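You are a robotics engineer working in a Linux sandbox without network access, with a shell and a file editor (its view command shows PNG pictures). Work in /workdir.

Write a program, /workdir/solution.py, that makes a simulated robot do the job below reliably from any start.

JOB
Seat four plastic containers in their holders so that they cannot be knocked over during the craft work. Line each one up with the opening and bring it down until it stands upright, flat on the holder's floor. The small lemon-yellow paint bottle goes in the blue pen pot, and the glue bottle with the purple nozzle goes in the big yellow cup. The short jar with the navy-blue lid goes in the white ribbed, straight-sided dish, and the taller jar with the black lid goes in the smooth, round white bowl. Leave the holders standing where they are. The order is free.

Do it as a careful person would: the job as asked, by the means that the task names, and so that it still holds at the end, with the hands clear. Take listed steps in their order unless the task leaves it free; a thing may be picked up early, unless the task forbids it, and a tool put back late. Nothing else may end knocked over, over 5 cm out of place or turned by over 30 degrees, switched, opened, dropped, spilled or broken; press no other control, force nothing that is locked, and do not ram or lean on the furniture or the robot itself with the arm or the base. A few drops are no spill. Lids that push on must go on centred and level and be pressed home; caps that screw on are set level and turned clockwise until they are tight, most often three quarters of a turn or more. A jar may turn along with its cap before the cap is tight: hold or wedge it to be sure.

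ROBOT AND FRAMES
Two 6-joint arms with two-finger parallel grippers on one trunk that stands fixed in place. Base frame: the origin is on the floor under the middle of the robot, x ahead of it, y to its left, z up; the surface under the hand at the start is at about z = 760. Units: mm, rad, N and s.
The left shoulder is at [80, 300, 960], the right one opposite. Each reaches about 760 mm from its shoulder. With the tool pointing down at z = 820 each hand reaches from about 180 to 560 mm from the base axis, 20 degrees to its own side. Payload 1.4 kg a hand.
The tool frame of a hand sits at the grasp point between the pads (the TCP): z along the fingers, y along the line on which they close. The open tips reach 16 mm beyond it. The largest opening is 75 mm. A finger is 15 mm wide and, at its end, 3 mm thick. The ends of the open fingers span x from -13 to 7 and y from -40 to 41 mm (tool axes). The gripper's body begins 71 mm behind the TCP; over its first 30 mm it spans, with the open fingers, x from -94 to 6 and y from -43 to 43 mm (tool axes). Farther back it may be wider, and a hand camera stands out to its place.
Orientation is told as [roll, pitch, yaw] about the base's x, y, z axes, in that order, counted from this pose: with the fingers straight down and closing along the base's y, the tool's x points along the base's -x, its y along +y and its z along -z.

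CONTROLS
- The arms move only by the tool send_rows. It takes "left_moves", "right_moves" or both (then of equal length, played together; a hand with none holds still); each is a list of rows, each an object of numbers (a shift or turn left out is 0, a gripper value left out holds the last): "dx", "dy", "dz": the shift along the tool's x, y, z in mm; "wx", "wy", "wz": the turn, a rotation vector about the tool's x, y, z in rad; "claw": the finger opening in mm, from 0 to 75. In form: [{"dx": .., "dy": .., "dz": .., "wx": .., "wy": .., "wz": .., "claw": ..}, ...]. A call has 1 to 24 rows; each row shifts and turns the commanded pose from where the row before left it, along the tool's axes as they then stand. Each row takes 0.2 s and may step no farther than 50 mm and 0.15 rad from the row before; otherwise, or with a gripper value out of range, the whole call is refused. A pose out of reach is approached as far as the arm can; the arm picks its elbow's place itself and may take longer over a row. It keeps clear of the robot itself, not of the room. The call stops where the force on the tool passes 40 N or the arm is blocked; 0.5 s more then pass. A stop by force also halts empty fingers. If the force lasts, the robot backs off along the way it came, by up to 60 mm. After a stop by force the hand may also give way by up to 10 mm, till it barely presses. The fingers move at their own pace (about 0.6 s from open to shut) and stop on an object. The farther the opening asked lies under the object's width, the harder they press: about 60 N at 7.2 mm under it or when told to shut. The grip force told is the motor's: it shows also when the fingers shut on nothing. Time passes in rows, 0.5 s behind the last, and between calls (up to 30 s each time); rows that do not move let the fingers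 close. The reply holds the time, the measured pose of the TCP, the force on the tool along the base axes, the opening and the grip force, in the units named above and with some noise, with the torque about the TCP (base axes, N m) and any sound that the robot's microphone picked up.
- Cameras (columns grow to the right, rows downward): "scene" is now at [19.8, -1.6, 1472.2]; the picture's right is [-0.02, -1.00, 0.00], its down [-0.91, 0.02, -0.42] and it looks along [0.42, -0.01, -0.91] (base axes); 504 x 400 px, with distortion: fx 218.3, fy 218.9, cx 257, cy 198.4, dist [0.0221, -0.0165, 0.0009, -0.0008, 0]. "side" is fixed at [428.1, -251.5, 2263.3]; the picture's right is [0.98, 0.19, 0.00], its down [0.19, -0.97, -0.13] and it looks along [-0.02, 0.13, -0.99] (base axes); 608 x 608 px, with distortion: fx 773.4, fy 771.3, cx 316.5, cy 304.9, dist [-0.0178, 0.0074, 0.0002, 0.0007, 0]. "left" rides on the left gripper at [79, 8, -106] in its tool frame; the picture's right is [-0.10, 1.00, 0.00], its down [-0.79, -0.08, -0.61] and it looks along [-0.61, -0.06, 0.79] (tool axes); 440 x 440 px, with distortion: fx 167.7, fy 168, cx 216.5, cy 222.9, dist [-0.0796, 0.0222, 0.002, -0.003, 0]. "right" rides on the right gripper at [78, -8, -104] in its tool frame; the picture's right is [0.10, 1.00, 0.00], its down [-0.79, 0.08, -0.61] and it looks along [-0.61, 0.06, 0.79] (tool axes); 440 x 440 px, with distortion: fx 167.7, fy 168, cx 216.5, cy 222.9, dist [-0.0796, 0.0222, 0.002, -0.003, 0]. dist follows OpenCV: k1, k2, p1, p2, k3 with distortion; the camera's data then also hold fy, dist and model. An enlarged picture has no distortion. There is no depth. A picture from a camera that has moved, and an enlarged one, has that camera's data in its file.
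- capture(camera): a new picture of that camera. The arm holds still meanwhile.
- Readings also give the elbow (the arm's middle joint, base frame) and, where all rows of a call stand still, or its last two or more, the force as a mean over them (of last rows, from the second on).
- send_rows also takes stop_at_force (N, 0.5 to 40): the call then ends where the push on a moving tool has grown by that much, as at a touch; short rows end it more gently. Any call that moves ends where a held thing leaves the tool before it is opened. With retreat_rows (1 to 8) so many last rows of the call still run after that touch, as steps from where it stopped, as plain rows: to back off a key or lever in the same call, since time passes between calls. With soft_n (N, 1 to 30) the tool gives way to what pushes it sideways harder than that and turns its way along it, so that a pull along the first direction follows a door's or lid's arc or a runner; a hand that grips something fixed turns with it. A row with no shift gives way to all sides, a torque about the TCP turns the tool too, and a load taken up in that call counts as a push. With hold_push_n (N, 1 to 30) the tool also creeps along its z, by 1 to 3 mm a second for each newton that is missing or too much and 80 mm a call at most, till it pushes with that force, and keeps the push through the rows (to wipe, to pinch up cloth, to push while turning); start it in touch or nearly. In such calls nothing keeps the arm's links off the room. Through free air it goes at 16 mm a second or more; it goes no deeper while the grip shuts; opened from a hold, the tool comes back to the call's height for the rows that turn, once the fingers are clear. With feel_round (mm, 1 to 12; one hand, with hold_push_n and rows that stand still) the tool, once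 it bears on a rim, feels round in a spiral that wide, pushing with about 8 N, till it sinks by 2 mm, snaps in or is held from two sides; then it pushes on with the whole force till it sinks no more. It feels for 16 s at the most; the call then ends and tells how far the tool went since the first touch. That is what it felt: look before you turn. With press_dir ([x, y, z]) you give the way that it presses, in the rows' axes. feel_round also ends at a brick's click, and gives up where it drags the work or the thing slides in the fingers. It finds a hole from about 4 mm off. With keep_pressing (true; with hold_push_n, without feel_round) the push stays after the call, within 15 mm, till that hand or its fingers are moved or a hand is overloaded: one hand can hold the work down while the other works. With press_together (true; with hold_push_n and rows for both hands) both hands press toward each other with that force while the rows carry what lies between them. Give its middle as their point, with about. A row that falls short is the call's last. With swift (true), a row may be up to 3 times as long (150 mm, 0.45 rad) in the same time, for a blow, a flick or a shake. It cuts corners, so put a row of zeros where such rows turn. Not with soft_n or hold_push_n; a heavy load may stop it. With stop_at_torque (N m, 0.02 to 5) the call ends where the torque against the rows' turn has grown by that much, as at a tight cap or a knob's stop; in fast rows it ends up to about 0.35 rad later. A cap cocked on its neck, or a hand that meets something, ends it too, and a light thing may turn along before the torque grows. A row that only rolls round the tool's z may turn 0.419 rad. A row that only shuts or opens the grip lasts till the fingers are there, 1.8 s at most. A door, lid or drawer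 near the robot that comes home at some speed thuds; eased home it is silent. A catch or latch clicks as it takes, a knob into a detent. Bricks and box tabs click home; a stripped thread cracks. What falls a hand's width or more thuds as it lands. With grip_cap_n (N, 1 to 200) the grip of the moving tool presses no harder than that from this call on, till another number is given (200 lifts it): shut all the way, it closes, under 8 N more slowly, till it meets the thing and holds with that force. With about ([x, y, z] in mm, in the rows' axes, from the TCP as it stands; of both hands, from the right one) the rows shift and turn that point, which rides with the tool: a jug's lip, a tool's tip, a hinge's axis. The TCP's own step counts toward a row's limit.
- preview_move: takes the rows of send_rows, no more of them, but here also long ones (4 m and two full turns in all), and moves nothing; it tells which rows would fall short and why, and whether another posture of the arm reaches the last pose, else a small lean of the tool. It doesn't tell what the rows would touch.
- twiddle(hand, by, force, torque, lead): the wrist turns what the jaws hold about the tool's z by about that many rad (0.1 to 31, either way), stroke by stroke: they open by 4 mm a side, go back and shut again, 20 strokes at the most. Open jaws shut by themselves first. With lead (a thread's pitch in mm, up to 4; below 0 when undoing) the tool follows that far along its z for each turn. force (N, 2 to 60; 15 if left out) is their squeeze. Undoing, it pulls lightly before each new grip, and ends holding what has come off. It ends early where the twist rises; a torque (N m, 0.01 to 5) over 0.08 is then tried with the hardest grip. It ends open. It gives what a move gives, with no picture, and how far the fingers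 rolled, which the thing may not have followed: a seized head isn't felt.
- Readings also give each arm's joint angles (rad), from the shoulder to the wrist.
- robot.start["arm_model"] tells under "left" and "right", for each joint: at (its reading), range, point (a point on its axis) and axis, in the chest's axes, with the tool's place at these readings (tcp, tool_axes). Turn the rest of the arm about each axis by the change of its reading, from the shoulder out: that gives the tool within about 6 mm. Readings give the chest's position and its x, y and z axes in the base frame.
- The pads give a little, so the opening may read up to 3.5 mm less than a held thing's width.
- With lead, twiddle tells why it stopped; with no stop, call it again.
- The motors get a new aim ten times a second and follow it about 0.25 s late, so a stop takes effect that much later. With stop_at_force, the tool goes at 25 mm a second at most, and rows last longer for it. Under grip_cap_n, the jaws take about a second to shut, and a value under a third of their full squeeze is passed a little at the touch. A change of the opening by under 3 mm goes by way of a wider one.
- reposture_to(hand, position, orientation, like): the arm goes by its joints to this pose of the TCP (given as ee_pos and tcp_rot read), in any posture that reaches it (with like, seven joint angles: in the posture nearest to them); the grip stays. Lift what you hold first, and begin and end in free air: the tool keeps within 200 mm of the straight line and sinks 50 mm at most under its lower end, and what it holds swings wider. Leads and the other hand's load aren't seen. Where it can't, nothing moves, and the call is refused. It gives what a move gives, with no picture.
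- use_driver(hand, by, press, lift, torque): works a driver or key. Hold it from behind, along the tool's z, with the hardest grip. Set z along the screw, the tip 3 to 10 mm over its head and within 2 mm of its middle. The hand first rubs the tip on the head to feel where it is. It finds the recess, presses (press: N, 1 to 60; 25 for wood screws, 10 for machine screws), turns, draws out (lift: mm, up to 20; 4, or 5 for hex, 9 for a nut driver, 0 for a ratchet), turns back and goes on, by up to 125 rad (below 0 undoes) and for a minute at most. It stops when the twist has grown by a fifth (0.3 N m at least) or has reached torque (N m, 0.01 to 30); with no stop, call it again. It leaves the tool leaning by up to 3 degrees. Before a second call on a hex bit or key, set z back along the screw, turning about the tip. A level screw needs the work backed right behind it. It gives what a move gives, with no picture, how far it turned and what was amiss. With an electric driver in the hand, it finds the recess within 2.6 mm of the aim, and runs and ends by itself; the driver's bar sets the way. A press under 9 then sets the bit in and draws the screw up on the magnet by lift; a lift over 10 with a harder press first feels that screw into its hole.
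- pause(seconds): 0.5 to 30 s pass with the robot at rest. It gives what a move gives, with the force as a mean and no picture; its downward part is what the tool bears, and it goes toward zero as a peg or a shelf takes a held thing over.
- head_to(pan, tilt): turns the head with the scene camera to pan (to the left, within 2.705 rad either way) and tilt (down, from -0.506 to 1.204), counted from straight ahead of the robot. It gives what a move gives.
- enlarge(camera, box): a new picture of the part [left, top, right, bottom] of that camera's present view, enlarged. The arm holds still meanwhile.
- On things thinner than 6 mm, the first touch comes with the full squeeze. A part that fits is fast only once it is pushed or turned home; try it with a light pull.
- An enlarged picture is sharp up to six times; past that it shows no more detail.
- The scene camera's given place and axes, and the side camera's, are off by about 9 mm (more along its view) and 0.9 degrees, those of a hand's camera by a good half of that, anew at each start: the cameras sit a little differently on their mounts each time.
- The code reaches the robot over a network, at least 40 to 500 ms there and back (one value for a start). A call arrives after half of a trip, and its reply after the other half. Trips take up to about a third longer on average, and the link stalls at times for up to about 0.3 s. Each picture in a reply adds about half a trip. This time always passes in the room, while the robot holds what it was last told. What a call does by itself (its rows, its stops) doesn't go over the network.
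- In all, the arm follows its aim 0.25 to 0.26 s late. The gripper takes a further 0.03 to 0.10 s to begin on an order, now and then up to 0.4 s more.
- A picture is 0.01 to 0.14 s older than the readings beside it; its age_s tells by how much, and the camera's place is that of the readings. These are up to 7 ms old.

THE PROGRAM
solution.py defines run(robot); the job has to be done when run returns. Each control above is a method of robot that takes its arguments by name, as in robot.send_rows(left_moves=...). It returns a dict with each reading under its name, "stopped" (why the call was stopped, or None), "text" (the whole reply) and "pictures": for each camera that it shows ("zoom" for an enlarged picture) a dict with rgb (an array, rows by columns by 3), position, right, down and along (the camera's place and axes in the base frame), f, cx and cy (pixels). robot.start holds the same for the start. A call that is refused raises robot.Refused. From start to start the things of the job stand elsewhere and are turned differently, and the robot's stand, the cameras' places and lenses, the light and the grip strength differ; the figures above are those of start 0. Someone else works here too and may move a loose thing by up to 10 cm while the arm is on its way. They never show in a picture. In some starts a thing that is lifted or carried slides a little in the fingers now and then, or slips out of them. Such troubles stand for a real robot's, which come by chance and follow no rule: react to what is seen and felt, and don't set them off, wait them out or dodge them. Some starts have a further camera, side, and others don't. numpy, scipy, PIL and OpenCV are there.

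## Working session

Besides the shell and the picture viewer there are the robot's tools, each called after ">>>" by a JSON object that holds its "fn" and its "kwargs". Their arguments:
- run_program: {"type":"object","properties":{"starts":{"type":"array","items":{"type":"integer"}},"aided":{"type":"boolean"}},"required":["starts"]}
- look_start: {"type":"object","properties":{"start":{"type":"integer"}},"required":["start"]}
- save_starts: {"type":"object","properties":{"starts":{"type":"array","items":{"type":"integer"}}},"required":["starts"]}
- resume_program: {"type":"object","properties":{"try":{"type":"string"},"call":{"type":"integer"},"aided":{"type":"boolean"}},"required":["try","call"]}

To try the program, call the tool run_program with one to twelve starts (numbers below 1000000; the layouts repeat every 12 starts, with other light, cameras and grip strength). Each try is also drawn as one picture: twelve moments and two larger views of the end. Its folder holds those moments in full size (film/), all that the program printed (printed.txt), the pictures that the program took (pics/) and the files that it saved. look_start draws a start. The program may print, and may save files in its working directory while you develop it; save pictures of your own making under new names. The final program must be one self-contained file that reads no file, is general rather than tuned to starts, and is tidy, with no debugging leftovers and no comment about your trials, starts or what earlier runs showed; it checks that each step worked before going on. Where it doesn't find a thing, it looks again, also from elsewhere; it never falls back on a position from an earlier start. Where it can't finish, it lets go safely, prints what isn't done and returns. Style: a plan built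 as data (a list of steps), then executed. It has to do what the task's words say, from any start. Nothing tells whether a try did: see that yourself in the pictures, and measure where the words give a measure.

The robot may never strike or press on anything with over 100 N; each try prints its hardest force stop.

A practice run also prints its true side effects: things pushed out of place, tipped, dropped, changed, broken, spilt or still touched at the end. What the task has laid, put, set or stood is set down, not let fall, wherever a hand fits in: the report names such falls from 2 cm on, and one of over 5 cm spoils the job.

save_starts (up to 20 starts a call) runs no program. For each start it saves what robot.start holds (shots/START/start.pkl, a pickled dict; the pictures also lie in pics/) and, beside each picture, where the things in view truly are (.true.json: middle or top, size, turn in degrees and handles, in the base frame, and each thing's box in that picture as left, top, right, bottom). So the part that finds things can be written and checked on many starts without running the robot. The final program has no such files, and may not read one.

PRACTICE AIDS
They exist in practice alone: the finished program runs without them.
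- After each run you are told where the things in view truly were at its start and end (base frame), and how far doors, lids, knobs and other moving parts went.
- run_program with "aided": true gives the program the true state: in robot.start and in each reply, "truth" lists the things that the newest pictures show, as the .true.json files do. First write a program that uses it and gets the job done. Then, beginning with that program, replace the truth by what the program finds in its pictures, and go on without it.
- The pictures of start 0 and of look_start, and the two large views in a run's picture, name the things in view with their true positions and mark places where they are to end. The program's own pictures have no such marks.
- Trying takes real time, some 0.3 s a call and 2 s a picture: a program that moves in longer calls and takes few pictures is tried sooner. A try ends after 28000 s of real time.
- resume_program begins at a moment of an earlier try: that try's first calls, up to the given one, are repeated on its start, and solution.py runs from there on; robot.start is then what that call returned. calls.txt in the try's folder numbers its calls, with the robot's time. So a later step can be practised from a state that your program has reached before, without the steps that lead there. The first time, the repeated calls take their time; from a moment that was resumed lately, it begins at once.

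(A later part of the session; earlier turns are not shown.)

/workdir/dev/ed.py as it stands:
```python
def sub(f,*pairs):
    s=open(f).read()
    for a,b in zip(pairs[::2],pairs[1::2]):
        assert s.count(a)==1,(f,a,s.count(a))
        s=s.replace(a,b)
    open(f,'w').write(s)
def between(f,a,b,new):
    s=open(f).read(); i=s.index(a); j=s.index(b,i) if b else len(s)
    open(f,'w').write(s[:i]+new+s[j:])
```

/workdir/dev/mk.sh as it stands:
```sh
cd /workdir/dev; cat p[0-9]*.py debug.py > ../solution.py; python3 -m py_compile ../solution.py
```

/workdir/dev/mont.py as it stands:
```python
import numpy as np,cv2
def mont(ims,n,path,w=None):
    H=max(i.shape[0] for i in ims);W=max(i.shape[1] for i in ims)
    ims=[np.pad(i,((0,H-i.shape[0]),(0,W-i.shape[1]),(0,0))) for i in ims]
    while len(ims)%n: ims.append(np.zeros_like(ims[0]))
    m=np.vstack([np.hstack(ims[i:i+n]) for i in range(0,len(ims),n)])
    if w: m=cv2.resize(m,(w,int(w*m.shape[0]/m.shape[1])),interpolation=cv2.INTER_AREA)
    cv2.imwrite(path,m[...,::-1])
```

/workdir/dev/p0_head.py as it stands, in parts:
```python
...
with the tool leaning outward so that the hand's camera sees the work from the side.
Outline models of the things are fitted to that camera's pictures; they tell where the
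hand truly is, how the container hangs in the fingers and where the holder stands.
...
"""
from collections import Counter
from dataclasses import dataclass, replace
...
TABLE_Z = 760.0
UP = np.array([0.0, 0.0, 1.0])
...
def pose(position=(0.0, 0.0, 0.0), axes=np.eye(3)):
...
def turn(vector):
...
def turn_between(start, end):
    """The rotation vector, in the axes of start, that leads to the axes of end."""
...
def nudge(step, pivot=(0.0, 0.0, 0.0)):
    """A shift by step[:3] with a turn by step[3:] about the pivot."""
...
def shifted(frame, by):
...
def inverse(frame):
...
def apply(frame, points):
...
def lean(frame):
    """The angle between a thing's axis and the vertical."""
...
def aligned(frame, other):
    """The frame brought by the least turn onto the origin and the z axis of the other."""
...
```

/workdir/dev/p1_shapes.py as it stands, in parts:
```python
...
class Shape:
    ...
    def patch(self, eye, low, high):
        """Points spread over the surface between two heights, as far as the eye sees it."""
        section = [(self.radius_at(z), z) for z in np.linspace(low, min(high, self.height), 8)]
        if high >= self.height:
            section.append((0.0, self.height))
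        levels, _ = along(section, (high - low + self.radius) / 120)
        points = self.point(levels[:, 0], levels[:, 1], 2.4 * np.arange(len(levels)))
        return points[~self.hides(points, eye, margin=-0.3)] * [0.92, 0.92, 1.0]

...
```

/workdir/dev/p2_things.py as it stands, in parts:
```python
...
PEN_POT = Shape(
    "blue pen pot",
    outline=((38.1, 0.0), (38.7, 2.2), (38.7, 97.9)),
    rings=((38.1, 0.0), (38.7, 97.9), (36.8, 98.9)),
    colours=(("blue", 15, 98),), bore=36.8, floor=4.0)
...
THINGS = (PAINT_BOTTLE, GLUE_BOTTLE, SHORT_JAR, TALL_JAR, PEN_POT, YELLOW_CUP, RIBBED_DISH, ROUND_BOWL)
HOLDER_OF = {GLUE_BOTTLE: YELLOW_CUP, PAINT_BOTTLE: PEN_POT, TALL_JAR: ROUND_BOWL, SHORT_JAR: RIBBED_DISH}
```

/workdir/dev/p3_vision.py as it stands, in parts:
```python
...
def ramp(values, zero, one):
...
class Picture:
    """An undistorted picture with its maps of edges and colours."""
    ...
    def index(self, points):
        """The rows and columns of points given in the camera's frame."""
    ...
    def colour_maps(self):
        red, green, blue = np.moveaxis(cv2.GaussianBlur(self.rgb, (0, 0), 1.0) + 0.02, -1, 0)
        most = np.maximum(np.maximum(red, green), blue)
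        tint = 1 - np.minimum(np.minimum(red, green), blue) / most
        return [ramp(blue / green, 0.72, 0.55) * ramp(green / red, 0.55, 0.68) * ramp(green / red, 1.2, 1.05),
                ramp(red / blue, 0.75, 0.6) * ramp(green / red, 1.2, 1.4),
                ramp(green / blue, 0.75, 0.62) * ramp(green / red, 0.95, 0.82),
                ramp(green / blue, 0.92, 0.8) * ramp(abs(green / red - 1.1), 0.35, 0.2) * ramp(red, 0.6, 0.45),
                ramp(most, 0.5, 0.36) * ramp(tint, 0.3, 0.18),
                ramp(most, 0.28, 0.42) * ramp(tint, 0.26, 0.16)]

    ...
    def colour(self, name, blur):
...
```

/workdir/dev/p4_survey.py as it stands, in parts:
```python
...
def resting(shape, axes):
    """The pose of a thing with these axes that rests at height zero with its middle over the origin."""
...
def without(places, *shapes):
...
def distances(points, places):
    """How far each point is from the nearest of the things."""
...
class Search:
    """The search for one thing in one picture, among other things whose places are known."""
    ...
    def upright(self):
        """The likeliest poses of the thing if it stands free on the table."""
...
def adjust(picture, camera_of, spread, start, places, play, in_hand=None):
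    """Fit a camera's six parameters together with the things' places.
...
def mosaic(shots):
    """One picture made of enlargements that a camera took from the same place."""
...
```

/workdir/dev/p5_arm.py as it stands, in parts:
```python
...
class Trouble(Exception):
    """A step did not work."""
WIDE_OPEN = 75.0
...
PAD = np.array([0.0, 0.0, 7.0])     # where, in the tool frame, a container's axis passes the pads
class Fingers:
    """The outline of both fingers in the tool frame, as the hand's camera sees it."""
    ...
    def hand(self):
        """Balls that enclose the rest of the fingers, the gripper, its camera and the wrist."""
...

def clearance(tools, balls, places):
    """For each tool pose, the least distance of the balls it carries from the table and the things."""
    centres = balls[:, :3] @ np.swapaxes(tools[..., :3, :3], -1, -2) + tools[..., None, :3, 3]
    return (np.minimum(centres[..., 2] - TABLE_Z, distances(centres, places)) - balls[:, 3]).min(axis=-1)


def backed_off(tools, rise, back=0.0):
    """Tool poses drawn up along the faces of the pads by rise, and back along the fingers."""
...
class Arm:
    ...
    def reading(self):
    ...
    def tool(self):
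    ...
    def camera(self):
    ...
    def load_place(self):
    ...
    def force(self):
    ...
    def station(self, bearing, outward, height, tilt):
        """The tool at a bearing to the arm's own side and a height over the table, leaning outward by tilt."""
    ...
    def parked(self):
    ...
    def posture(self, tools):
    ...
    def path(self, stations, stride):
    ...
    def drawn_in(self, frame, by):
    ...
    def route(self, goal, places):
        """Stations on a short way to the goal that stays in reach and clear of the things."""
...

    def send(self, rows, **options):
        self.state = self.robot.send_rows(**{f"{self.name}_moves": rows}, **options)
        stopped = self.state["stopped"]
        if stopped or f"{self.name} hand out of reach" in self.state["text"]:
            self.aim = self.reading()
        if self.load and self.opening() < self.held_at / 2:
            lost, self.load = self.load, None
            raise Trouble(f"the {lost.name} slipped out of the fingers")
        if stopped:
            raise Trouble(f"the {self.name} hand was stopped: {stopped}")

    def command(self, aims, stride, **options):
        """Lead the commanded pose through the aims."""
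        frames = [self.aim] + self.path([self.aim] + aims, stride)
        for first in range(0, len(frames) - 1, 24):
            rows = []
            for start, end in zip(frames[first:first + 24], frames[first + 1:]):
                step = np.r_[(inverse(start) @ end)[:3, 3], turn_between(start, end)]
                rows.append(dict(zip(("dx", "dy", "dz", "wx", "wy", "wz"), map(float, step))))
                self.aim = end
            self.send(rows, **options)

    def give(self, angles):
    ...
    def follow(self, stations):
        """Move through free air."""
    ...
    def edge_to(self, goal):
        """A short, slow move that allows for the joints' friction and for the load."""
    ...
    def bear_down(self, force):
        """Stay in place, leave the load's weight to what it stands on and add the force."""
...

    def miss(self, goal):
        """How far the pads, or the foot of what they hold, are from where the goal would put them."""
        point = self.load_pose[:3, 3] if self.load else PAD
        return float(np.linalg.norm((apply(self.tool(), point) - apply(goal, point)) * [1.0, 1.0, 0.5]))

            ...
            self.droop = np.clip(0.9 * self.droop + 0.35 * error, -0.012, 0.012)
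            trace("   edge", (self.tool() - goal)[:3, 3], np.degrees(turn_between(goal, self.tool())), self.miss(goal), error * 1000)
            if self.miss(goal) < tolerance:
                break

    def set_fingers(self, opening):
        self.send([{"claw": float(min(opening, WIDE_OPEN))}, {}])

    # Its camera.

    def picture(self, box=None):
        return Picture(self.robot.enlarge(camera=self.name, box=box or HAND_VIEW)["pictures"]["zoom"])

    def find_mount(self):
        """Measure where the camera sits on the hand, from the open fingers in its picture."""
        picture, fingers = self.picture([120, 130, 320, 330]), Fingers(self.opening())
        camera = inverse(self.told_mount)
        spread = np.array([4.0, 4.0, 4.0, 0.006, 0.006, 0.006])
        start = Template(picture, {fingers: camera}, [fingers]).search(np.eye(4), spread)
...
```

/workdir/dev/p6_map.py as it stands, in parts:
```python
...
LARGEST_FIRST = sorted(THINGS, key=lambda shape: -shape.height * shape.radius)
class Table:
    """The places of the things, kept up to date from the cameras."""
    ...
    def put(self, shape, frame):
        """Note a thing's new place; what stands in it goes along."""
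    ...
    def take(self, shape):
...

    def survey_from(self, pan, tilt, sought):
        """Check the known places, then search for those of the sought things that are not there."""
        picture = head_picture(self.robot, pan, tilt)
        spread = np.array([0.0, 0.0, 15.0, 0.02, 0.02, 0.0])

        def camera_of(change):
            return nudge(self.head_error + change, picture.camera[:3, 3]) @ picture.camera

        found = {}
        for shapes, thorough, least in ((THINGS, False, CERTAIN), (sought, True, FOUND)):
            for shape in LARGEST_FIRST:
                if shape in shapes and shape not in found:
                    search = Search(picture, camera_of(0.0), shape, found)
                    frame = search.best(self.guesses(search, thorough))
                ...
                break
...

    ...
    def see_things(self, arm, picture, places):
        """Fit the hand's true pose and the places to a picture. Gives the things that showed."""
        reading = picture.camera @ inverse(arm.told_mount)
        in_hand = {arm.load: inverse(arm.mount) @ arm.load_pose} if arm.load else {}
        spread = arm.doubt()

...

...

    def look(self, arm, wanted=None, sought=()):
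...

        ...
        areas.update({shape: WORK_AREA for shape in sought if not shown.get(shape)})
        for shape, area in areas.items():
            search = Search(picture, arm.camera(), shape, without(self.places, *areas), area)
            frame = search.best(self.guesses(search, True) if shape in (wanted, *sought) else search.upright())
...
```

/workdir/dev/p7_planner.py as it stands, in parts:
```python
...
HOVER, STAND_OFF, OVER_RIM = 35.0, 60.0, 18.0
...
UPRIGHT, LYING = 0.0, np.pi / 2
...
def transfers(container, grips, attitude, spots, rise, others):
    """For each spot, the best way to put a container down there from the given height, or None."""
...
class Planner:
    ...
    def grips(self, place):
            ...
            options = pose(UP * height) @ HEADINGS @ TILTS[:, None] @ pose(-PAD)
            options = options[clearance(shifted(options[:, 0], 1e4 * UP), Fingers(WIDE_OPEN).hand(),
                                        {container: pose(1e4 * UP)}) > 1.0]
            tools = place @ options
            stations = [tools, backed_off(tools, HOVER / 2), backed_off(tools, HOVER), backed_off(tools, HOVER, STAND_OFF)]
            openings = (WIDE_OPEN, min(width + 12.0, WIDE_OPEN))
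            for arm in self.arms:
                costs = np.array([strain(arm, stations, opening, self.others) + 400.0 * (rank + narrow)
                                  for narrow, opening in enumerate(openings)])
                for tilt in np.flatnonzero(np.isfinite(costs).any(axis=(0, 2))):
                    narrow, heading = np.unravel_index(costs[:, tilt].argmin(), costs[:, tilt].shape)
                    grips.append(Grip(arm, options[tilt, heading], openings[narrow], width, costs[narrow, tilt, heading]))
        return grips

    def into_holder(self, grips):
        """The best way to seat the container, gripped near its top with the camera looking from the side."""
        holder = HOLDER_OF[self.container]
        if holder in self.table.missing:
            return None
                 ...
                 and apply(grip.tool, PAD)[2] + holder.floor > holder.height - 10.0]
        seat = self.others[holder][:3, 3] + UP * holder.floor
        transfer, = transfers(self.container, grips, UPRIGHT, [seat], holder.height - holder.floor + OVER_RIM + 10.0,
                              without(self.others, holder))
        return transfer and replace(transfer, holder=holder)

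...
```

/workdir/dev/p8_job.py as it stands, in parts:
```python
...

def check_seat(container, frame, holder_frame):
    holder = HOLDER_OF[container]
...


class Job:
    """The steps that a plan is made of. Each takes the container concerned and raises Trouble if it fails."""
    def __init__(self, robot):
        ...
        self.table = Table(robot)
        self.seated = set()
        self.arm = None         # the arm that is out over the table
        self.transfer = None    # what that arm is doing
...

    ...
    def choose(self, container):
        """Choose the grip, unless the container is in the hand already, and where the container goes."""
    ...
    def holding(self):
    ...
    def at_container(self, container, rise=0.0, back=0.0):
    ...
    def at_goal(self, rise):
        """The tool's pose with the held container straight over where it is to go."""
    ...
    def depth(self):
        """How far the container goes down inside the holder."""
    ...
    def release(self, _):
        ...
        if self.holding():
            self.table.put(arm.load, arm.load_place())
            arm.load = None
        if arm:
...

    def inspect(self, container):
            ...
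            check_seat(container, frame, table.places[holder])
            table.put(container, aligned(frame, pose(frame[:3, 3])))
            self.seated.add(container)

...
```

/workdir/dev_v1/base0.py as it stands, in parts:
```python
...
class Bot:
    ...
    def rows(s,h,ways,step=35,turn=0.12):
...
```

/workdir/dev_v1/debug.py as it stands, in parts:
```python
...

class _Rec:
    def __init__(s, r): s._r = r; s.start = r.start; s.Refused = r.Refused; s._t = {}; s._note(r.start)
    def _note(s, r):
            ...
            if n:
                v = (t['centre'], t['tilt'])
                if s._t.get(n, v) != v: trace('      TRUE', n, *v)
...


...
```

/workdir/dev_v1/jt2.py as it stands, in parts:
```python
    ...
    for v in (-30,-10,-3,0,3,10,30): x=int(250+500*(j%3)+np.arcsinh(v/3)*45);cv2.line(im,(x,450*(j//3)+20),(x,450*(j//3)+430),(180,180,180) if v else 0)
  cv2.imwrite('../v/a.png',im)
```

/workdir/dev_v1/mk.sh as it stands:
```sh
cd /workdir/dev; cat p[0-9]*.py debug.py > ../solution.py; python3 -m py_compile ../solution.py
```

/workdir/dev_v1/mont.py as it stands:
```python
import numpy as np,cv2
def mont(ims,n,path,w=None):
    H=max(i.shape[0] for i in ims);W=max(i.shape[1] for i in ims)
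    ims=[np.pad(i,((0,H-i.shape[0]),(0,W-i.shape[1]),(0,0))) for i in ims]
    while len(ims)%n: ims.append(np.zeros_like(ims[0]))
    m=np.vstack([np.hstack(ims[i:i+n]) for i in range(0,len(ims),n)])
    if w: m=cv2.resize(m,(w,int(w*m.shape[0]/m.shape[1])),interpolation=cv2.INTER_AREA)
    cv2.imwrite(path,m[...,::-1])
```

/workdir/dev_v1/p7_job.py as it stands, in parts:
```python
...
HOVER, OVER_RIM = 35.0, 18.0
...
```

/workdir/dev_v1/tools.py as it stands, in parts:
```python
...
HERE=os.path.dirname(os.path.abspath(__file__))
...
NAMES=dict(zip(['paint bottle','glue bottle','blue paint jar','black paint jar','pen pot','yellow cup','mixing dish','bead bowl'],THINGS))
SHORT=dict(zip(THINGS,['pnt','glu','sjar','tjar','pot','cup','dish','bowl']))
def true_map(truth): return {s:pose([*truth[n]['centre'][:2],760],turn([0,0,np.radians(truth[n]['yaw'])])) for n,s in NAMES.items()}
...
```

```bash
cd /workdir/dev; python3 - <<'E'
from ed import *
sub('p5_arm.py','def clearance(tools, balls, places):','def clearance(tools, balls, places, table_z=TABLE_Z):','np.minimum(centres[..., 2] - TABLE_Z,','np.minimum(centres[..., 2] - table_z,',
'''        self.state = self.robot.send_rows(**{f"{self.name}_moves": rows}, **options)
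        stopped = self.state["stopped"]
        if stopped or f"{self.name} hand out of reach" in self.state["text"]:
            self.aim = self.reading()
''','''        try:
            self.state = self.robot.send_rows(**{f"{self.name}_moves": rows}, **options)
        except self.robot.Refused as refusal:
            raise Trouble(f"a move was refused: {refusal}") from refusal
        stopped = self.state["stopped"]
        self.aim = self.reading() if stopped or f"{self.name} hand out of reach" in self.state["text"] else aim
''','def send(self, rows, **options):','def send(self, rows, aim, **options):',
'''            rows = []
            for start, end in zip(frames[first:first + 24], frames[first + 1:]):
                step = np.r_[(inverse(start) @ end)[:3, 3], turn_between(start, end)]
                rows.append(dict(zip(("dx", "dy", "dz", "wx", "wy", "wz"), map(float, step))))
                self.aim = end
            self.send(rows, **options)
''','''            part = frames[first:first + 25]
            moves = [np.r_[(inverse(start) @ end)[:3, 3], turn_between(start, end)] for start, end in zip(part, part[1:])]
            self.send([dict(zip(("dx", "dy", "dz", "wx", "wy", "wz"), map(float, move))) for move in moves],
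                      part[-1], **options)
''','{}])\n\n    # Its camera','{}], self.aim)\n\n    # Its camera',
'''    def miss(self, goal):''','''    def touch_down(self, start, depth):
        """Lower the load in small steps from start till it goes no farther, and leave its weight there."""
        last = np.inf
        for drop in np.arange(0.0, depth, 3.0):
            goal = shifted(start, -drop * UP)
            self.edge_to(goal)
            height, aimed = (apply(tool @ self.load_pose, self.load.middle)[2] for tool in (self.tool(), goal))
            trace("  probe", drop, height - aimed, last - height, self.force())
            if height - aimed > (3.0 if last - height < 1.0 else 6.0) and last - height < 2.0:
                self.bear_down(1.0)
                self.bear_down(0.0)
                return
            last = height
        raise Trouble(f"the {self.load.name} does not meet the floor")

    def miss(self, goal):''')
sub('p6_map.py','without(self.places, *areas)','without(self.places, shape)','''to a picture. Gives the things that showed."""''','''to a picture.

        Gives, for each thing in view, whether it showed; at a new place it has to show more clearly.
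        """''','for shape, area in areas.items():\n            search = Search(picture, arm.camera(), shape, without(self.places, shape), area)','for shape in filter(areas.__contains__, LARGEST_FIRST):\n            search = Search(picture, arm.camera(), shape, without(self.places, shape), areas[shape])')
sub('p7_planner.py','''            options = options[clearance(shifted(options[:, 0], 1e4 * UP), Fingers(WIDE_OPEN).hand(),
                                        {container: pose(1e4 * UP)}) > 1.0]
''','''            options = options[clearance(options[:, 0], Fingers(WIDE_OPEN).hand(), {container: pose()}, -np.inf) > 1.0]
''','''        seat = self.others[holder][:3, 3] + UP * holder.floor
        transfer, = transfers(self.container, grips, UPRIGHT, [seat], holder.height - holder.floor + OVER_RIM + 10.0,
                              without(self.others, holder))
''','''        seat, others = self.others[holder][:3, 3] + UP * holder.floor, without(self.others, holder)
        if distances(seat + UP * np.arange(0.0, 200.0, 10.0)[:, None], others).min() < self.container.radius:
            return None
        transfer, = transfers(self.container, grips, UPRIGHT, [seat], holder.height - holder.floor + OVER_RIM + 10.0, others)
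''')
between('p8_job.py','''        for arm in self.arms:
            arm.follow([arm.drawn_in''','    def survey','''        for arm in self.arms:
            if arm not in self.ready:
                self.ready.add(arm)
                self.arm = arm
                arm.follow([arm.drawn_in(shifted(arm.tool(), UP * 105.0), 8.0), arm.parked()])
                self.arm = None
            if arm.mount is arm.told_mount and not arm.find_mount():
                arm.follow([arm.station(0.0, 260.0, 280.0, 1.1)])
                arm.find_mount()
                arm.follow([arm.parked()])

''')
sub('p8_job.py','        self.seated = set()\n','        self.ready, self.seated = set(), set()\n',
'''            self.table.put(arm.load, arm.load_place())
''','''            self.table.put(arm.load, settled(arm.load_place()))
''','table.put(container, aligned(frame, pose(frame[:3, 3])))','table.put(container, settled(frame))',
'def check_seat(','''def settled(frame):
    """The pose that a container takes when it is let go nearly upright."""
    return aligned(frame, pose(frame[:3, 3])) if lean(frame) < 0.15 else frame


def check_seat(''')
E
cat > p9_plan.py <<'E'
# ---------------------------------------------------------------- the plan

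Step = namedtuple("Step", "action container")

TRANSFER = (Job.find, Job.choose, Job.approach, Job.grasp, Job.lift, Job.check_hold,
            Job.carry, Job.lower, Job.release, Job.inspect, Job.withdraw, Job.survey)
SET_ASIDE = (Job.lift, Job.choose_spot, Job.carry, Job.lower, Job.release)
MOST_PLANS, MOST_FAILURES = 40, 8


def steps(actions, container=None):
    return [Step(action, container) for action in actions]


def plan_for(containers):
    plan = steps((Job.clear_view, Job.survey))
    for container in containers:
        plan += steps(TRANSFER, container)
    return plan


def execute(job, plan):
    """Carry out the steps in turn. Gives the step that failed, if one did."""
    for step in plan:
        trace(step.action.__name__.upper(), step.container)
        try:
            step.action(job, step.container)
        except Trouble as trouble:
            print(f"{step.action.__name__}: {trouble}")
            trace("TROUBLE", trouble)
            return step
    return None


def recover(job):
    """Set down what is held, on a free spot or else straight below, and get the hand clear."""
    for actions in (SET_ASIDE, (Job.sink,)):
        if job.holding():
            execute(job, steps(actions, job.arm.load))
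    for step in steps((Job.release, Job.withdraw)):
        execute(job, [step])


def run(robot):
    job, failures = Job(robot), Counter()
    for _ in range(MOST_PLANS):
        left = [container for container in HOLDER_OF
                if container not in job.seated and failures[container] < MOST_FAILURES]
        if not left:
            break
        failed = execute(job, plan_for(sorted(left, key=lambda container: failures[container] // 2)))
        if failed:
            failures[failed.container] += 1
            recover(job)
    for container, holder in HOLDER_OF.items():
        if container not in job.seated:
            print(f"Not done: the {container.name} is not seated in the {holder.name}.")
E
python3 - <<'E'
from ed import *
sub('debug.py','class _Rec:','''def trace_guess(*a): pass


def trace_place(shape, frame):
    if lean(frame) > 0.01: trace('    place', shape, apply(frame, shape.middle), 'lean %.0f dir %.0f' % (np.degrees(lean(frame)), np.degrees(np.arctan2(frame[1, 2], frame[0, 2]))))


def trace_transfer(t):
    g = t.grip
    trace('transfer', g.arm.name, 't %.0f h %.0f op %.0f' % (np.degrees(np.arctan2(-g.tool[2, 0], -g.tool[2, 2])), apply(g.tool, PAD)[2], g.opening), g.cost, 'to', t.holder, t.goal[:3, 3], 'lean %.0f' % np.degrees(lean(t.goal)), np.degrees(g.arm.posture(t.goal @ g.tool)[3:]), t.cost)


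class _Rec:''',"v = (t['centre'], t['tilt'])","v = (t['centre'], t['tilt'], t['yaw'] if t['tilt'] > 9 else '')")
open('tools.py','a').write('''

_SH=SHORT
def _f(a):
    if isinstance(a,Shape): return SHORT[a]
    if isinstance(a,dict): return ' '.join(f'{_f(k)}={_f(v)}' for k,v in a.items())
    return '%.2f'%a if isinstance(a,(float,np.floating)) else str(a)
OPT=dict(trace='-v' in sys.argv,guess='-g' in sys.argv)
def trace(*a):
    if OPT['trace']: print(*map(_f,a))
def trace_fit(*a): pass
def desc(shape,frame): return '%s %s lean %.0f dir %.0f'%(SHORT[shape],apply(frame,shape.middle).round(),np.degrees(lean(frame)),np.degrees(np.arctan2(frame[1,2],frame[0,2])))
GUESSES=[]
def trace_guess(shape,frame,support,colour,count,merit):
    GUESSES.append((shape,frame,support,colour,count,merit))
    if OPT['guess'] and merit>0.25: print('     ?',desc(shape,frame),'sup %.2f col %.2f n %d merit %.2f'%(support,colour,count,merit))
_s=open(HERE+'/debug.py').read(); exec(_s[_s.index('def trace_place'):_s.index('class _Rec')])
def load(run): return pickle.load(open(glob.glob(f'{HERE}/../runs/{run}/log.pkl')[0],'rb'))
''')
E
sh mk.sh
cat > sv.py <<'E'
# sv.py run... : replay the head surveys
from tools import *
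for run in [a for a in sys.argv[1:] if a[0]!='-']:
    st,L,_=load(run)
    class R:
        start=st
        def head_to(**k): pass
        def enlarge(**k): return Q.pop(0)
    tb=Table(R);T={t['name']:t for t in st['truth']}
    for i,(n,k,r) in enumerate(L):
        if n=='head_to' and k['pan']==0:
            Q=[l[2] for l in L[i+1:i+4]]
            for q in Q: T.update({t['name']:t for t in q['truth']})
            t0=time.time();miss=tb.survey_from(k['pan'],k['tilt'],set(THINGS));tb.missing|=miss
            E={s:apply(tb.places[s],s.middle)-T[nm]['centre'] for nm,s in NAMES.items() if s in tb.places and s not in miss}
            med=np.median(list(E.values()),axis=0)*[1,1,0]
            print(run,i+1,'%.1fs'%(time.time()-t0),'missing',[SHORT[s] for s in miss],*['\n    %s err %s true tilt %d yaw %d'%(desc(s,tb.places[s]),(E[s]-med).round(),T[nm]['tilt'],T[nm]['yaw']) for nm,s in NAMES.items() if s in E and (np.linalg.norm(E[s]-med)>14 or T[nm]['tilt']>4 or lean(tb.places[s])>.01)])
E
python3 sv.py 011_start6 012_start9
```

```text
Traceback (most recent call last):
  File "/workdir/dev/sv.py", line 2, in <module>
    from tools import *
  File "/workdir/dev/tools.py", line 6, in <module>
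    for f in sorted(glob.glob(HERE+'/p[0-9]*.py')): exec(compile(open(f).read(),f,'exec'))
                                                    ~~~~^^^^^^^^^^^^^^^^^^^^^^^^^^^^^^^^^^
  File "/workdir/dev/p9_plan.py", line 3, in <module>
    Step = namedtuple("Step", "action container")
           ^^^^^^^^^^
NameError: name 'namedtuple' is not defined
```

```bash
cd /workdir/dev; sed -i 's/^from collections import Counter$/from collections import Counter, namedtuple/' p0_head.py; sh mk.sh; python3 sv.py 011_start6 012_start9
```

```text
011_start6 5 5.1s missing []
011_start6 38 4.7s missing []
011_start6 71 5.3s missing ['pot', 'pnt']
011_start6 102 10.1s missing ['pot', 'pnt']
011_start6 120 5.0s missing ['pot', 'pnt']
011_start6 142 8.3s missing ['pot', 'pnt'] 
    sjar [539.  86. 789.] lean 90 dir -159 err [-0.  0.  0.] true tilt 90 yaw -70
011_start6 152 4.9s missing ['pot', 'pnt'] 
    sjar [539.  86. 789.] lean 90 dir -159 err [-0.  0.  0.] true tilt 90 yaw -70
011_start6 162 4.5s missing ['pot', 'pnt'] 
    sjar [539.  86. 789.] lean 90 dir -159 err [-0.  0.  0.] true tilt 90 yaw -70
012_start9 5 4.5s missing []
012_start9 37 3.0s missing []
012_start9 69 3.7s missing ['pot', 'pnt']
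012_start9 99 7.6s missing ['pot', 'pnt']
012_start9 133 10.2s missing ['pot', 'pnt']
```

```bash
cd /workdir/dev; python3 sv.py -v -g 012_start9 | grep -v "? glu\|? cup\|? tjar\|? sjar\|? bowl\|? dish" | head -32 | cut -c1-150
```

```text
     ? pot [486. -72. 809.] lean 0 dir 0 sup 0.71 col 0.60 n 213 merit 0.73
     ? pot [486. -72. 809.] lean 0 dir 0 sup 0.70 col 0.60 n 213 merit 0.72
     ? pot [486. -72. 809.] lean 0 dir 0 sup 0.71 col 0.60 n 213 merit 0.73
     ? pnt [437.  49. 808.] lean 0 dir 0 sup 0.70 col 0.78 n 123 merit 0.80
survey 6.57 [-0.2 -0.3] cup=0.84 glu=0.78 pot=0.72 tjar=0.87 bowl=0.76 dish=0.75 sjar=0.76 pnt=0.72
012_start9 5 4.4s missing []
     ? pot [494. -75. 809.] lean 0 dir 0 sup 0.71 col 0.61 n 210 merit 0.73
     ? pnt [445.  48. 808.] lean 0 dir 0 sup 0.72 col 0.80 n 124 merit 0.84
survey 4.98 [-0.3 -0.6] cup=0.79 pot=0.69 tjar=0.87 bowl=0.77 dish=0.75 sjar=0.77 pnt=0.73
survey 4.32 [-0.4 -0.7] cup=0.82 pot=0.69 tjar=0.86 bowl=0.77 dish=0.75 sjar=0.77 pnt=0.72 glu=0.85
012_start9 37 3.7s missing []
     ? pot [501. -78. 809.] lean 0 dir 0 sup 0.69 col 0.21 n 208 merit 0.46
survey 4.76 [-0.5 -0.7] cup=0.82 glu=0.85 tjar=0.86 bowl=0.77 dish=0.77 sjar=0.75
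     ? pot [502. -78. 809.] lean 0 dir 0 sup 0.68 col 0.21 n 208 merit 0.45
     ? pot [502. -78. 809.] lean 0 dir 0 sup 0.68 col 0.21 n 208 merit 0.46
     ? pot [502. -78. 809.] lean 0 dir 0 sup 0.68 col 0.21 n 208 merit 0.45
survey 4.68 [-0.5 -0.7] cup=0.82 glu=0.85 tjar=0.86 bowl=0.77 dish=0.77 sjar=0.75
012_start9 69 4.4s missing ['pot', 'pnt']
survey 0.95 [-0.8 -0.9] cup=0.84 glu=0.85 bowl=0.56 dish=0.77 sjar=0.76
     ? pot [502. -82. 809.] lean 0 dir 0 sup 0.69 col 0.21 n 210 merit 0.46
     ? pot [503. -82. 809.] lean 0 dir 0 sup 0.69 col 0.21 n 210 merit 0.46
     ? pot [502. -82. 809.] lean 0 dir 0 sup 0.69 col 0.21 n 210 merit 0.46
survey 1.35 [-0.8 -0.9] cup=0.84 glu=0.85 bowl=0.79 dish=0.77 sjar=0.76 tjar=0.90
012_start9 99 8.5s missing ['pot', 'pnt']
survey 0.88 [-0.8 -1. ] cup=0.84 glu=0.85 tjar=0.89 bowl=0.78 dish=0.54
     ? pot [503. -82. 809.] lean 0 dir 0 sup 0.69 col 0.21 n 210 merit 0.46
     ? pot [503. -82. 809.] lean 0 dir 0 sup 0.69 col 0.21 n 208 merit 0.46
     ? pot [503. -82. 809.] lean 0 dir 0 sup 0.69 col 0.21 n 210 merit 0.46
survey 1.28 [-0.8 -0.9] cup=0.84 glu=0.85 tjar=0.89 bowl=0.78 dish=0.68 sjar=0.84
012_start9 133 9.0s missing ['pot', 'pnt']
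```

```bash
cd /workdir/dev; cat > t1.py <<'E'
from tools import *
ims=[]
for run in sorted(os.path.basename(p) for p in glob.glob('../runs/01[12]_*')):
    st,L,F=load(run)
    i=[j for j,l in enumerate(L) if l[0]=='head_to'][0]
    shot=mosaic([l[2]['pictures']['zoom'] for l in L[i+1:i+4]]);pic=Picture(shot)
    T=true_map({t['name']:t for t in st['truth']})
    S={v:k for k,v in SHORT.items()}
    sc={S[k]:v for k,v in F[0][2].items()}
    r,c=pic.index(apply(sc[PEN_POT],PEN_POT.middle))
    ims+=[np.hstack([shot['rgb'][r-60:r+60,c-45:c+45].astype(np.uint8),np.repeat((255*pic.colour('blue',2)[r-60:r+60,c-45:c+45,None]).astype(np.uint8),3,2)])]
    P=PEN_POT.patch(inverse(sc[PEN_POT])[:3,3],15,90); px=pic.rgb[pic.index(apply(sc[PEN_POT],P))]
    out=[]
    for play in (30,120):
        cam=lambda ch: nudge(ch,pic.camera[:3,3])@pic.camera
        pl={}
        for s,f in sc.items():
            w=pic.camera@f; e=pic.camera[:3,3]; m=apply(w,s.middle); m=e+(m-e)*(760+s.height/2-e[2])/(m-e)[2]
            pl[s]=aligned(w,pose((*m[:2],760)))
        ch,pl,su=adjust(pic,cam,np.array([0,0,15,.02,.02,0]),np.zeros(6),pl,play)
        out.append(np.mean([(pl[s]-T[s])[:2,3] for s in pl],axis=0))
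    print(run,*out,(100*np.median(px,axis=0)).round())
mont([cv2.resize(i,None,fx=2,fy=2) for i in ims],4,'../v/a.png',None)
E
python3 t1.py
```

```text
011_start0 [-2.7 -4.8] [-2.1 -5.3] [34. 43. 50.]
011_start2 [-8.7  4.6] [-6.4  4.1] [31. 41. 47.]
011_start4 [ 15.  -15.8] [ 18.1 -17.1] [31. 40. 48.]
011_start6 [-8.1 10.2] [-8.5  9. ] [31. 39. 46.]
012_start10 [ 6.1 16.1] [ 7.7 15. ] [32. 41. 48.]
012_start11 [ 4.8 -1.5] [ 9.6 -4.7] [33. 42. 48.]
012_start14 [ 3.9 18.8] [ 8.3 17.1] [29. 39. 47.]
012_start15 [-8.3 -9.5] [-6.8 -7.3] [31. 41. 48.]
012_start5 [ 5.1 17.7] [ 9. 16.] [33. 43. 49.]
012_start7 [-12.    0.5] [-4.5 -3.1] [35. 42. 48.]
012_start8 [ 2.1 -5. ] [ 2.4 -5.3] [31. 40. 47.]
012_start9 [-9.8  9.2] [-8.3  8.8] [33. 42. 50.]
```

View /workdir/v/a.png

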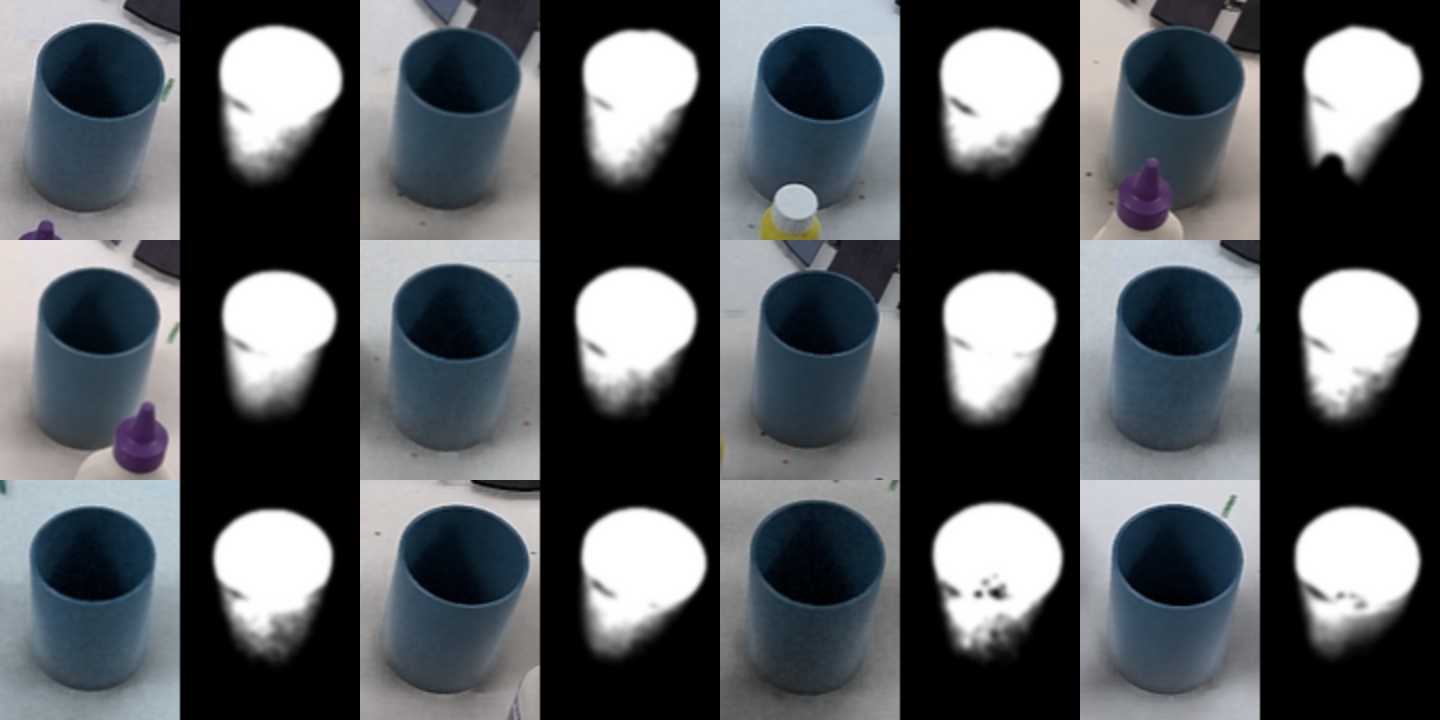

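```bash
cd /workdir/dev; python3 - <<'E'
from ed import *
sub('p3_vision.py','ramp(red / blue, 0.75, 0.6) * ramp(green / red, 1.2, 1.4)','ramp(red / blue, 0.86, 0.74) * ramp(green / red, 1.1, 1.24)')
sub('p1_shapes.py','section.append((0.0, self.height))','section.append((0.8 * self.bore, self.height))')
E
python3 sv.py 011_start0 011_start4 012_start{5,7,8,9,10,11,14,15} | grep -v "missing \[\]$"
cat > pl.py <<'E'
# offline planner test: normal and fallen cases
from tools import *
rng=np.random.default_rng(int(sys.argv[1]))
runs=sorted(os.path.basename(p) for p in glob.glob('../runs/01[12]_*'))
def sim(job,c,out):
    for k in range(4):
        job.arm=None
        t0=time.time(); job.choose(c); t=job.transfer; g=t.grip; arm=job.arm=g.arm
        out.append('%s t%.0f h%.0f %.0f->%s %.0f (%.0fs)'%(arm.name[0],np.degrees(np.arctan2(-g.tool[2,0],-g.tool[2,2])),apply(g.tool,PAD)[2],g.cost,'SEAT' if t.holder else 'lean%.0f'%np.degrees(lean(t.goal)),t.cost,time.time()-t0))
        def at(f): arm.reading=lambda: f
        arm.opening=lambda: 75.0
        at(arm.parked()); arm.route(job.at_container(c,HOVER,STAND_OFF),job.table.places)
        at(job.at_container(c)); arm.opening=lambda: g.width
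        arm.load=c; arm.load_pose=inverse(arm.tool())@job.table.take(c)
        at(shifted(arm.tool(),UP*25)); st=arm.route(job.at_goal(job.depth()+OVER_RIM),job.table.places)
        at(job.at_goal(0)); job.table.put(c,arm.load_place()); arm.load=None
        arm.opening=lambda: min(75,g.width+10)
        at(backed_off(arm.tool(),45)); arm.route(arm.parked(),job.table.places)
        if t.holder: return
for n in range(int(sys.argv[2])):
    run=runs[n%12] if sys.argv[3]=='normal' else rng.choice(runs)
    st=pickle.load(open(f'../shots/{run.split("start")[1]}/start.pkl','rb')); T=true_map({t['name']:t for t in load(run)[0]['truth']})
    class R: start=st
    job=Job(R)
    for s,f in T.items(): job.table.put(s,f)
    cs=list(HOLDER_OF); out=[]
    try:
        if sys.argv[3]=='normal':
            for c in cs: sim(job,c,out)
        else:
            k=rng.integers(4); c=cs[k]
            for d in cs[:k]: job.table.put(d,shifted(T[HOLDER_OF[d]],UP*HOLDER_OF[d].floor))
            while 1:
                u=rng.uniform(); p=T[c][:3,3]*u+(1-u)*T[HOLDER_OF[c]][:3,3]+np.r_[rng.normal(size=2)*45,0]
                f=pose(p)@resting(c,turn(UP*rng.uniform(0,6.3))@turn((np.pi if k>1 and rng.uniform()<.25 else np.pi/2,0,0)))
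                if distances(apply(f,c.skin),without(job.table.places,c)).min()>0 and p[0]>380: break
            job.table.put(c,f); out.append(desc(c,f)+' gap %.0f'%distances(apply(f,c.skin),without(job.table.places,c)).min())
            sim(job,c,out)
    except Trouble as e: out.append('!!!! '+str(e))
    print(run[9:],' | '.join(out),flush=True)
E
python3 pl.py 0 12 normal
```

```text
011_start0 38 2.9s missing [] 
    glu [ 545. -431.  849.] lean 3 dir -94 err [ 26. -23. -35.] true tilt 1 yaw 126
011_start0 72 3.6s missing [] 
    glu [ 543. -429.  854.] lean 3 dir -101 err [ 23. -20. -30.] true tilt 1 yaw 126
011_start0 107 4.8s missing [] 
    glu [ 541. -432.  859.] lean 3 dir 178 err [ 22. -19. -25.] true tilt 1 yaw 126
011_start0 139 4.3s missing [] 
    glu [ 535. -428.  864.] lean 1 dir -172 err [ 16. -14. -20.] true tilt 1 yaw 126
012_start7 41 3.2s missing [] 
    glu [ 544. -378.  856.] lean 2 dir -137 err [ 27. -17. -28.] true tilt 2 yaw 163
012_start7 75 4.9s missing [] 
    glu [ 540. -377.  862.] lean 2 dir 170 err [ 21. -16. -22.] true tilt 2 yaw 163
012_start7 105 5.1s missing [] 
    glu [ 534. -375.  868.] lean 2 dir 168 err [ 18. -11. -16.] true tilt 2 yaw 163
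012_start7 136 5.3s missing [] 
    glu [ 530. -373.  872.] lean 2 dir 166 err [ 14.  -9. -12.] true tilt 2 yaw 163
012_start8 39 3.2s missing [] 
    glu [ 558. -271.  856.] lean 3 dir -128 err [ 22. -12. -27.] true tilt 1 yaw -53
012_start8 75 6.3s missing [] 
    glu [ 552. -270.  863.] lean 2 dir -180 err [ 16. -11. -20.] true tilt 1 yaw -53
012_start8 107 4.8s missing [] 
    glu [ 547. -269.  869.] lean 2 dir 175 err [ 11.  -7. -14.] true tilt 1 yaw -53
012_start8 137 4.9s missing [] 
    glu [ 542. -268.  874.] lean 2 dir 174 err [ 7. -5. -9.] true tilt 1 yaw -53 
    sjar [584. 155. 788.] lean 42 dir -164 err [26.  8. -8.] true tilt 0 yaw -88
012_start11 39 3.1s missing [] 
    glu [ 584. -305.  854.] lean 4 dir 168 err [ 34. -16. -29.] true tilt 0 yaw -37
012_start11 72 3.0s missing [] 
    glu [ 576. -302.  859.] lean 2 dir 173 err [ 25. -13. -24.] true tilt 0 yaw -37
012_start11 104 4.7s missing [] 
    glu [ 572. -301.  865.] lean 1 dir 172 err [ 20. -10. -18.] true tilt 0 yaw -37
012_start11 139 4.4s missing [] 
    glu [ 566. -298.  871.] lean 1 dir 167 err [ 13.  -6. -12.] true tilt 0 yaw -37 
    sjar [589.  51. 796.] lean 56 dir -176 err [28.  3. -0.] true tilt 0 yaw -92
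012_start14 38 3.1s missing [] 
    glu [ 631. -337.  852.] lean 2 dir -84 err [ 35. -15. -31.] true tilt 0 yaw 114
012_start14 74 3.2s missing [] 
    glu [ 629. -338.  857.] lean 2 dir -166 err [ 31. -14. -26.] true tilt 0 yaw 114
012_start14 105 4.9s missing [] 
    glu [ 622. -338.  863.] lean 2 dir 147 err [ 26. -12. -20.] true tilt 0 yaw 114
012_start14 136 4.1s missing [] 
    glu [ 618. -336.  867.] lean 2 dir 143 err [ 21. -10. -16.] true tilt 0 yaw 114
0 r t35 h139 1->SEAT 2 (0s) | r t35 h89 1->SEAT 2 (0s) | l t35 h85 1->SEAT 2 (0s) | l t35 h46 2->SEAT 4 (0s)
2 r t45 h139 9->SEAT 19 (0s) | r t45 h89 9->SEAT 19 (0s) | l t35 h85 1->SEAT 3 (0s) | l t35 h46 1->SEAT 2 (0s)
4 r t35 h139 1->SEAT 3 (0s) | r t35 h89 2->SEAT 3 (0s) | l t35 h85 2->SEAT 3 (0s) | l t35 h46 1->SEAT 2 (0s)
6 r t40 h139 1->SEAT 3 (0s) | r t40 h89 2->SEAT 4 (0s) | l t35 h85 2->SEAT 4 (0s) | l t40 h46 1->SEAT 3 (0s)
10 r t35 h139 1->SEAT 2 (0s) | r t40 h89 1->SEAT 3 (0s) | l t35 h85 1->SEAT 2 (0s) | l t35 h46 1->SEAT 2 (0s)
11 r t40 h139 1->SEAT 3 (0s) | r t35 h89 1->SEAT 3 (0s) | l t35 h85 1->SEAT 2 (0s) | l t35 h46 2->SEAT 4 (0s)
14 r t45 h139 9->SEAT 19 (0s) | r t45 h89 9->SEAT 19 (0s) | l t35 h85 1->SEAT 3 (0s) | l t35 h46 1->SEAT 2 (0s)
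15 r t40 h139 2->SEAT 3 (0s) | r t40 h89 3->SEAT 4 (0s) | l t35 h85 2->SEAT 4 (0s) | l t40 h46 1->SEAT 3 (0s)
5 r t35 h139 1->SEAT 2 (0s) | r t35 h89 1->SEAT 2 (0s) | l t35 h85 2->SEAT 3 (0s) | l t35 h46 2->SEAT 3 (0s)
7 r t35 h139 1->SEAT 2 (0s) | r t35 h89 1->SEAT 3 (0s) | l t35 h85 1->SEAT 2 (0s) | l t35 h46 2->SEAT 3 (0s)
8 r t40 h139 1->SEAT 3 (0s) | l t40 h89 1->SEAT 2 (0s) | l t35 h85 2->SEAT 3 (0s) | l t35 h46 1->SEAT 3 (0s)
9 r t35 h139 1->SEAT 3 (0s) | r t35 h89 2->SEAT 3 (0s) | l t35 h85 1->SEAT 2 (0s) | l t40 h46 57->SEAT 59 (0s)
```

```bash
cd /workdir/dev; export OMP_NUM_THREADS=1 OPENBLAS_NUM_THREADS=1; (timeout 560 python3 pl.py 1 16 fallen > a.txt 2>&1 &  timeout 560 python3 pl.py 2 16 fallen > b.txt 2>&1; wait); cat a.txt b.txt
```

```text
11 tjar [451. 319. 794.] lean 90 dir 23 gap 48 | l t130 h85 21->lean90 2062 (1s) | r t70 h85 977->lean0 1759 (1s) | l t35 h85 1->SEAT 2 (0s)
6 sjar [530. 115. 789.] lean 90 dir -179 gap 21 | l t-40 h46 341->lean0 1078 (3s) | !!!! the left hand has no clear way
11 pnt [429.  44. 778.] lean 90 dir -119 gap 9 | r t-50 h89 226->lean0 1012 (3s) | r t35 h89 1->SEAT 3 (0s)
11 glu [ 392. -263.  781.] lean 90 dir 141 gap 23 | r t60 h139 761->lean0 929 (1s) | r t40 h139 2->SEAT 3 (0s)
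7 sjar [484.  81. 789.] lean 90 dir 94 gap 17 | l t-40 h46 1327->lean0 2027 (3s) | l t35 h46 2->SEAT 3 (0s)
9 sjar [433. 192. 789.] lean 90 dir -141 gap 18 | l t50 h46 910->lean0 1017 (3s) | l t35 h46 1->SEAT 2 (0s)
8 sjar [459. 156. 789.] lean 90 dir 141 gap 7 | l t-40 h46 337->lean0 1053 (3s) | !!!! the left hand has no clear way
9 sjar [509. 142. 789.] lean 90 dir -14 gap 28 | !!!! no hand has the room and the reach to move the jar with the navy-blue lid
6 glu [ 450. -150.  781.] lean 90 dir 24 gap 41 | l t-100 h139 1577->lean90 41239 (0s) | l t-70 h139 2120->lean0 3503 (1s) | r t40 h139 1->SEAT 3 (0s)
0 tjar [445. 262. 794.] lean 90 dir -2 gap 30 | l t130 h85 2->lean90 1920 (1s) | r t70 h85 858->lean0 1637 (2s) | l t35 h85 2->SEAT 3 (0s)
6 glu [ 505. -227.  781.] lean 90 dir -44 gap 5 | !!!! no hand has the room and the reach to move the glue bottle
2 pnt [ 476. -178.  778.] lean 90 dir 72 gap 76 | l t60 h89 2479->lean0 2606 (2s) | r t45 h89 10->SEAT 19 (0s)
14 pnt [ 552. -101.  778.] lean 90 dir 23 gap 8 | !!!! no hand has the room and the reach to move the lemon-yellow paint bottle
5 pnt [392. -36. 778.] lean 90 dir 159 gap 48 | r t60 h89 857->lean0 976 (2s) | r t35 h89 2->SEAT 3 (0s)
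10 tjar [469. 263. 806.] lean 180 dir 100 gap 41 | l t-120 h22 484->lean90 2731 (2s) | !!!! the left hand has no clear way
2 sjar [525.  57. 789.] lean 90 dir -45 gap 3 | l t130 h20 1312->lean90 3258 (3s) | r t60 h53 1407->lean0 1894 (3s) | !!!! the right hand has no clear way
8 pnt [525.  50. 778.] lean 90 dir 9 gap 46 | r t130 h89 814->lean90 5257 (1s) | l t60 h55 3774->lean0 4187 (2s) | !!!! the left hand has no clear way
4 tjar [480. 217. 794.] lean 90 dir 152 gap 7 | l t-50 h85 23->lean0 811 (1s) | l t35 h85 2->SEAT 4 (0s)
4 tjar [415. 207. 794.] lean 90 dir -22 gap 54 | l t130 h85 4->lean90 2960 (2s) | r t-70 h85 1160->lean0 2740 (1s) | !!!! the right hand has no clear way
14 tjar [524. 257. 794.] lean 90 dir -116 gap 10 | l t-60 h85 526->lean0 1337 (1s) | l t35 h85 1->SEAT 3 (0s)
14 tjar [540. 286. 794.] lean 90 dir -131 gap 6 | l t-60 h85 159->lean0 993 (1s) | l t35 h85 1->SEAT 3 (0s)
11 sjar [505. 169. 789.] lean 90 dir -151 gap 47 | r t-40 h46 328->lean0 1147 (3s) | l t35 h46 1->SEAT 2 (0s)
2 tjar [567. 324. 806.] lean 180 dir -54 gap 12 | l t-120 h22 483->lean90 2802 (1s) | !!!! the left hand has no clear way
14 tjar [569. 327. 794.] lean 90 dir 49 gap 11 | l t120 h85 98->lean90 1658 (1s) | r t70 h85 528->lean0 1310 (1s) | l t35 h85 1->SEAT 3 (0s)
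7 tjar [447. 272. 806.] lean 180 dir -28 gap 66 | l t-120 h22 483->lean90 2716 (1s) | !!!! the left hand has no clear way
7 tjar [516. 295. 806.] lean 180 dir -102 gap 1 | l t-120 h22 483->lean90 2767 (1s) | !!!! the left hand has no clear way
2 tjar [568. 267. 794.] lean 90 dir -115 gap 0 | l t-70 h85 1237->lean0 2861 (1s) | l t35 h85 1->SEAT 3 (0s)
2 glu [ 464. -289.  781.] lean 90 dir -122 gap 56 | r t60 h139 726->lean0 863 (1s) | r t45 h139 10->SEAT 20 (0s)
11 sjar [648.  75. 790.] lean 180 dir -172 gap 33 | l t-130 h20 1157->lean90 3407 (2s) | r t-50 h46 57->lean0 1068 (3s) | l t35 h46 1->SEAT 2 (0s)
8 glu [412. -85. 781.] lean 90 dir 128 gap 1 | l t-50 h139 56->lean0 953 (1s) | !!!! the left hand has no clear way
0 sjar [464. 199. 789.] lean 90 dir -89 gap 54 | r t-40 h46 411->lean0 1229 (4s) | l t35 h46 1->SEAT 3 (0s)
7 tjar [381. 393. 794.] lean 90 dir 141 gap 148 | l t60 h85 563->lean0 704 (2s) | l t35 h85 1->SEAT 3 (0s)
```

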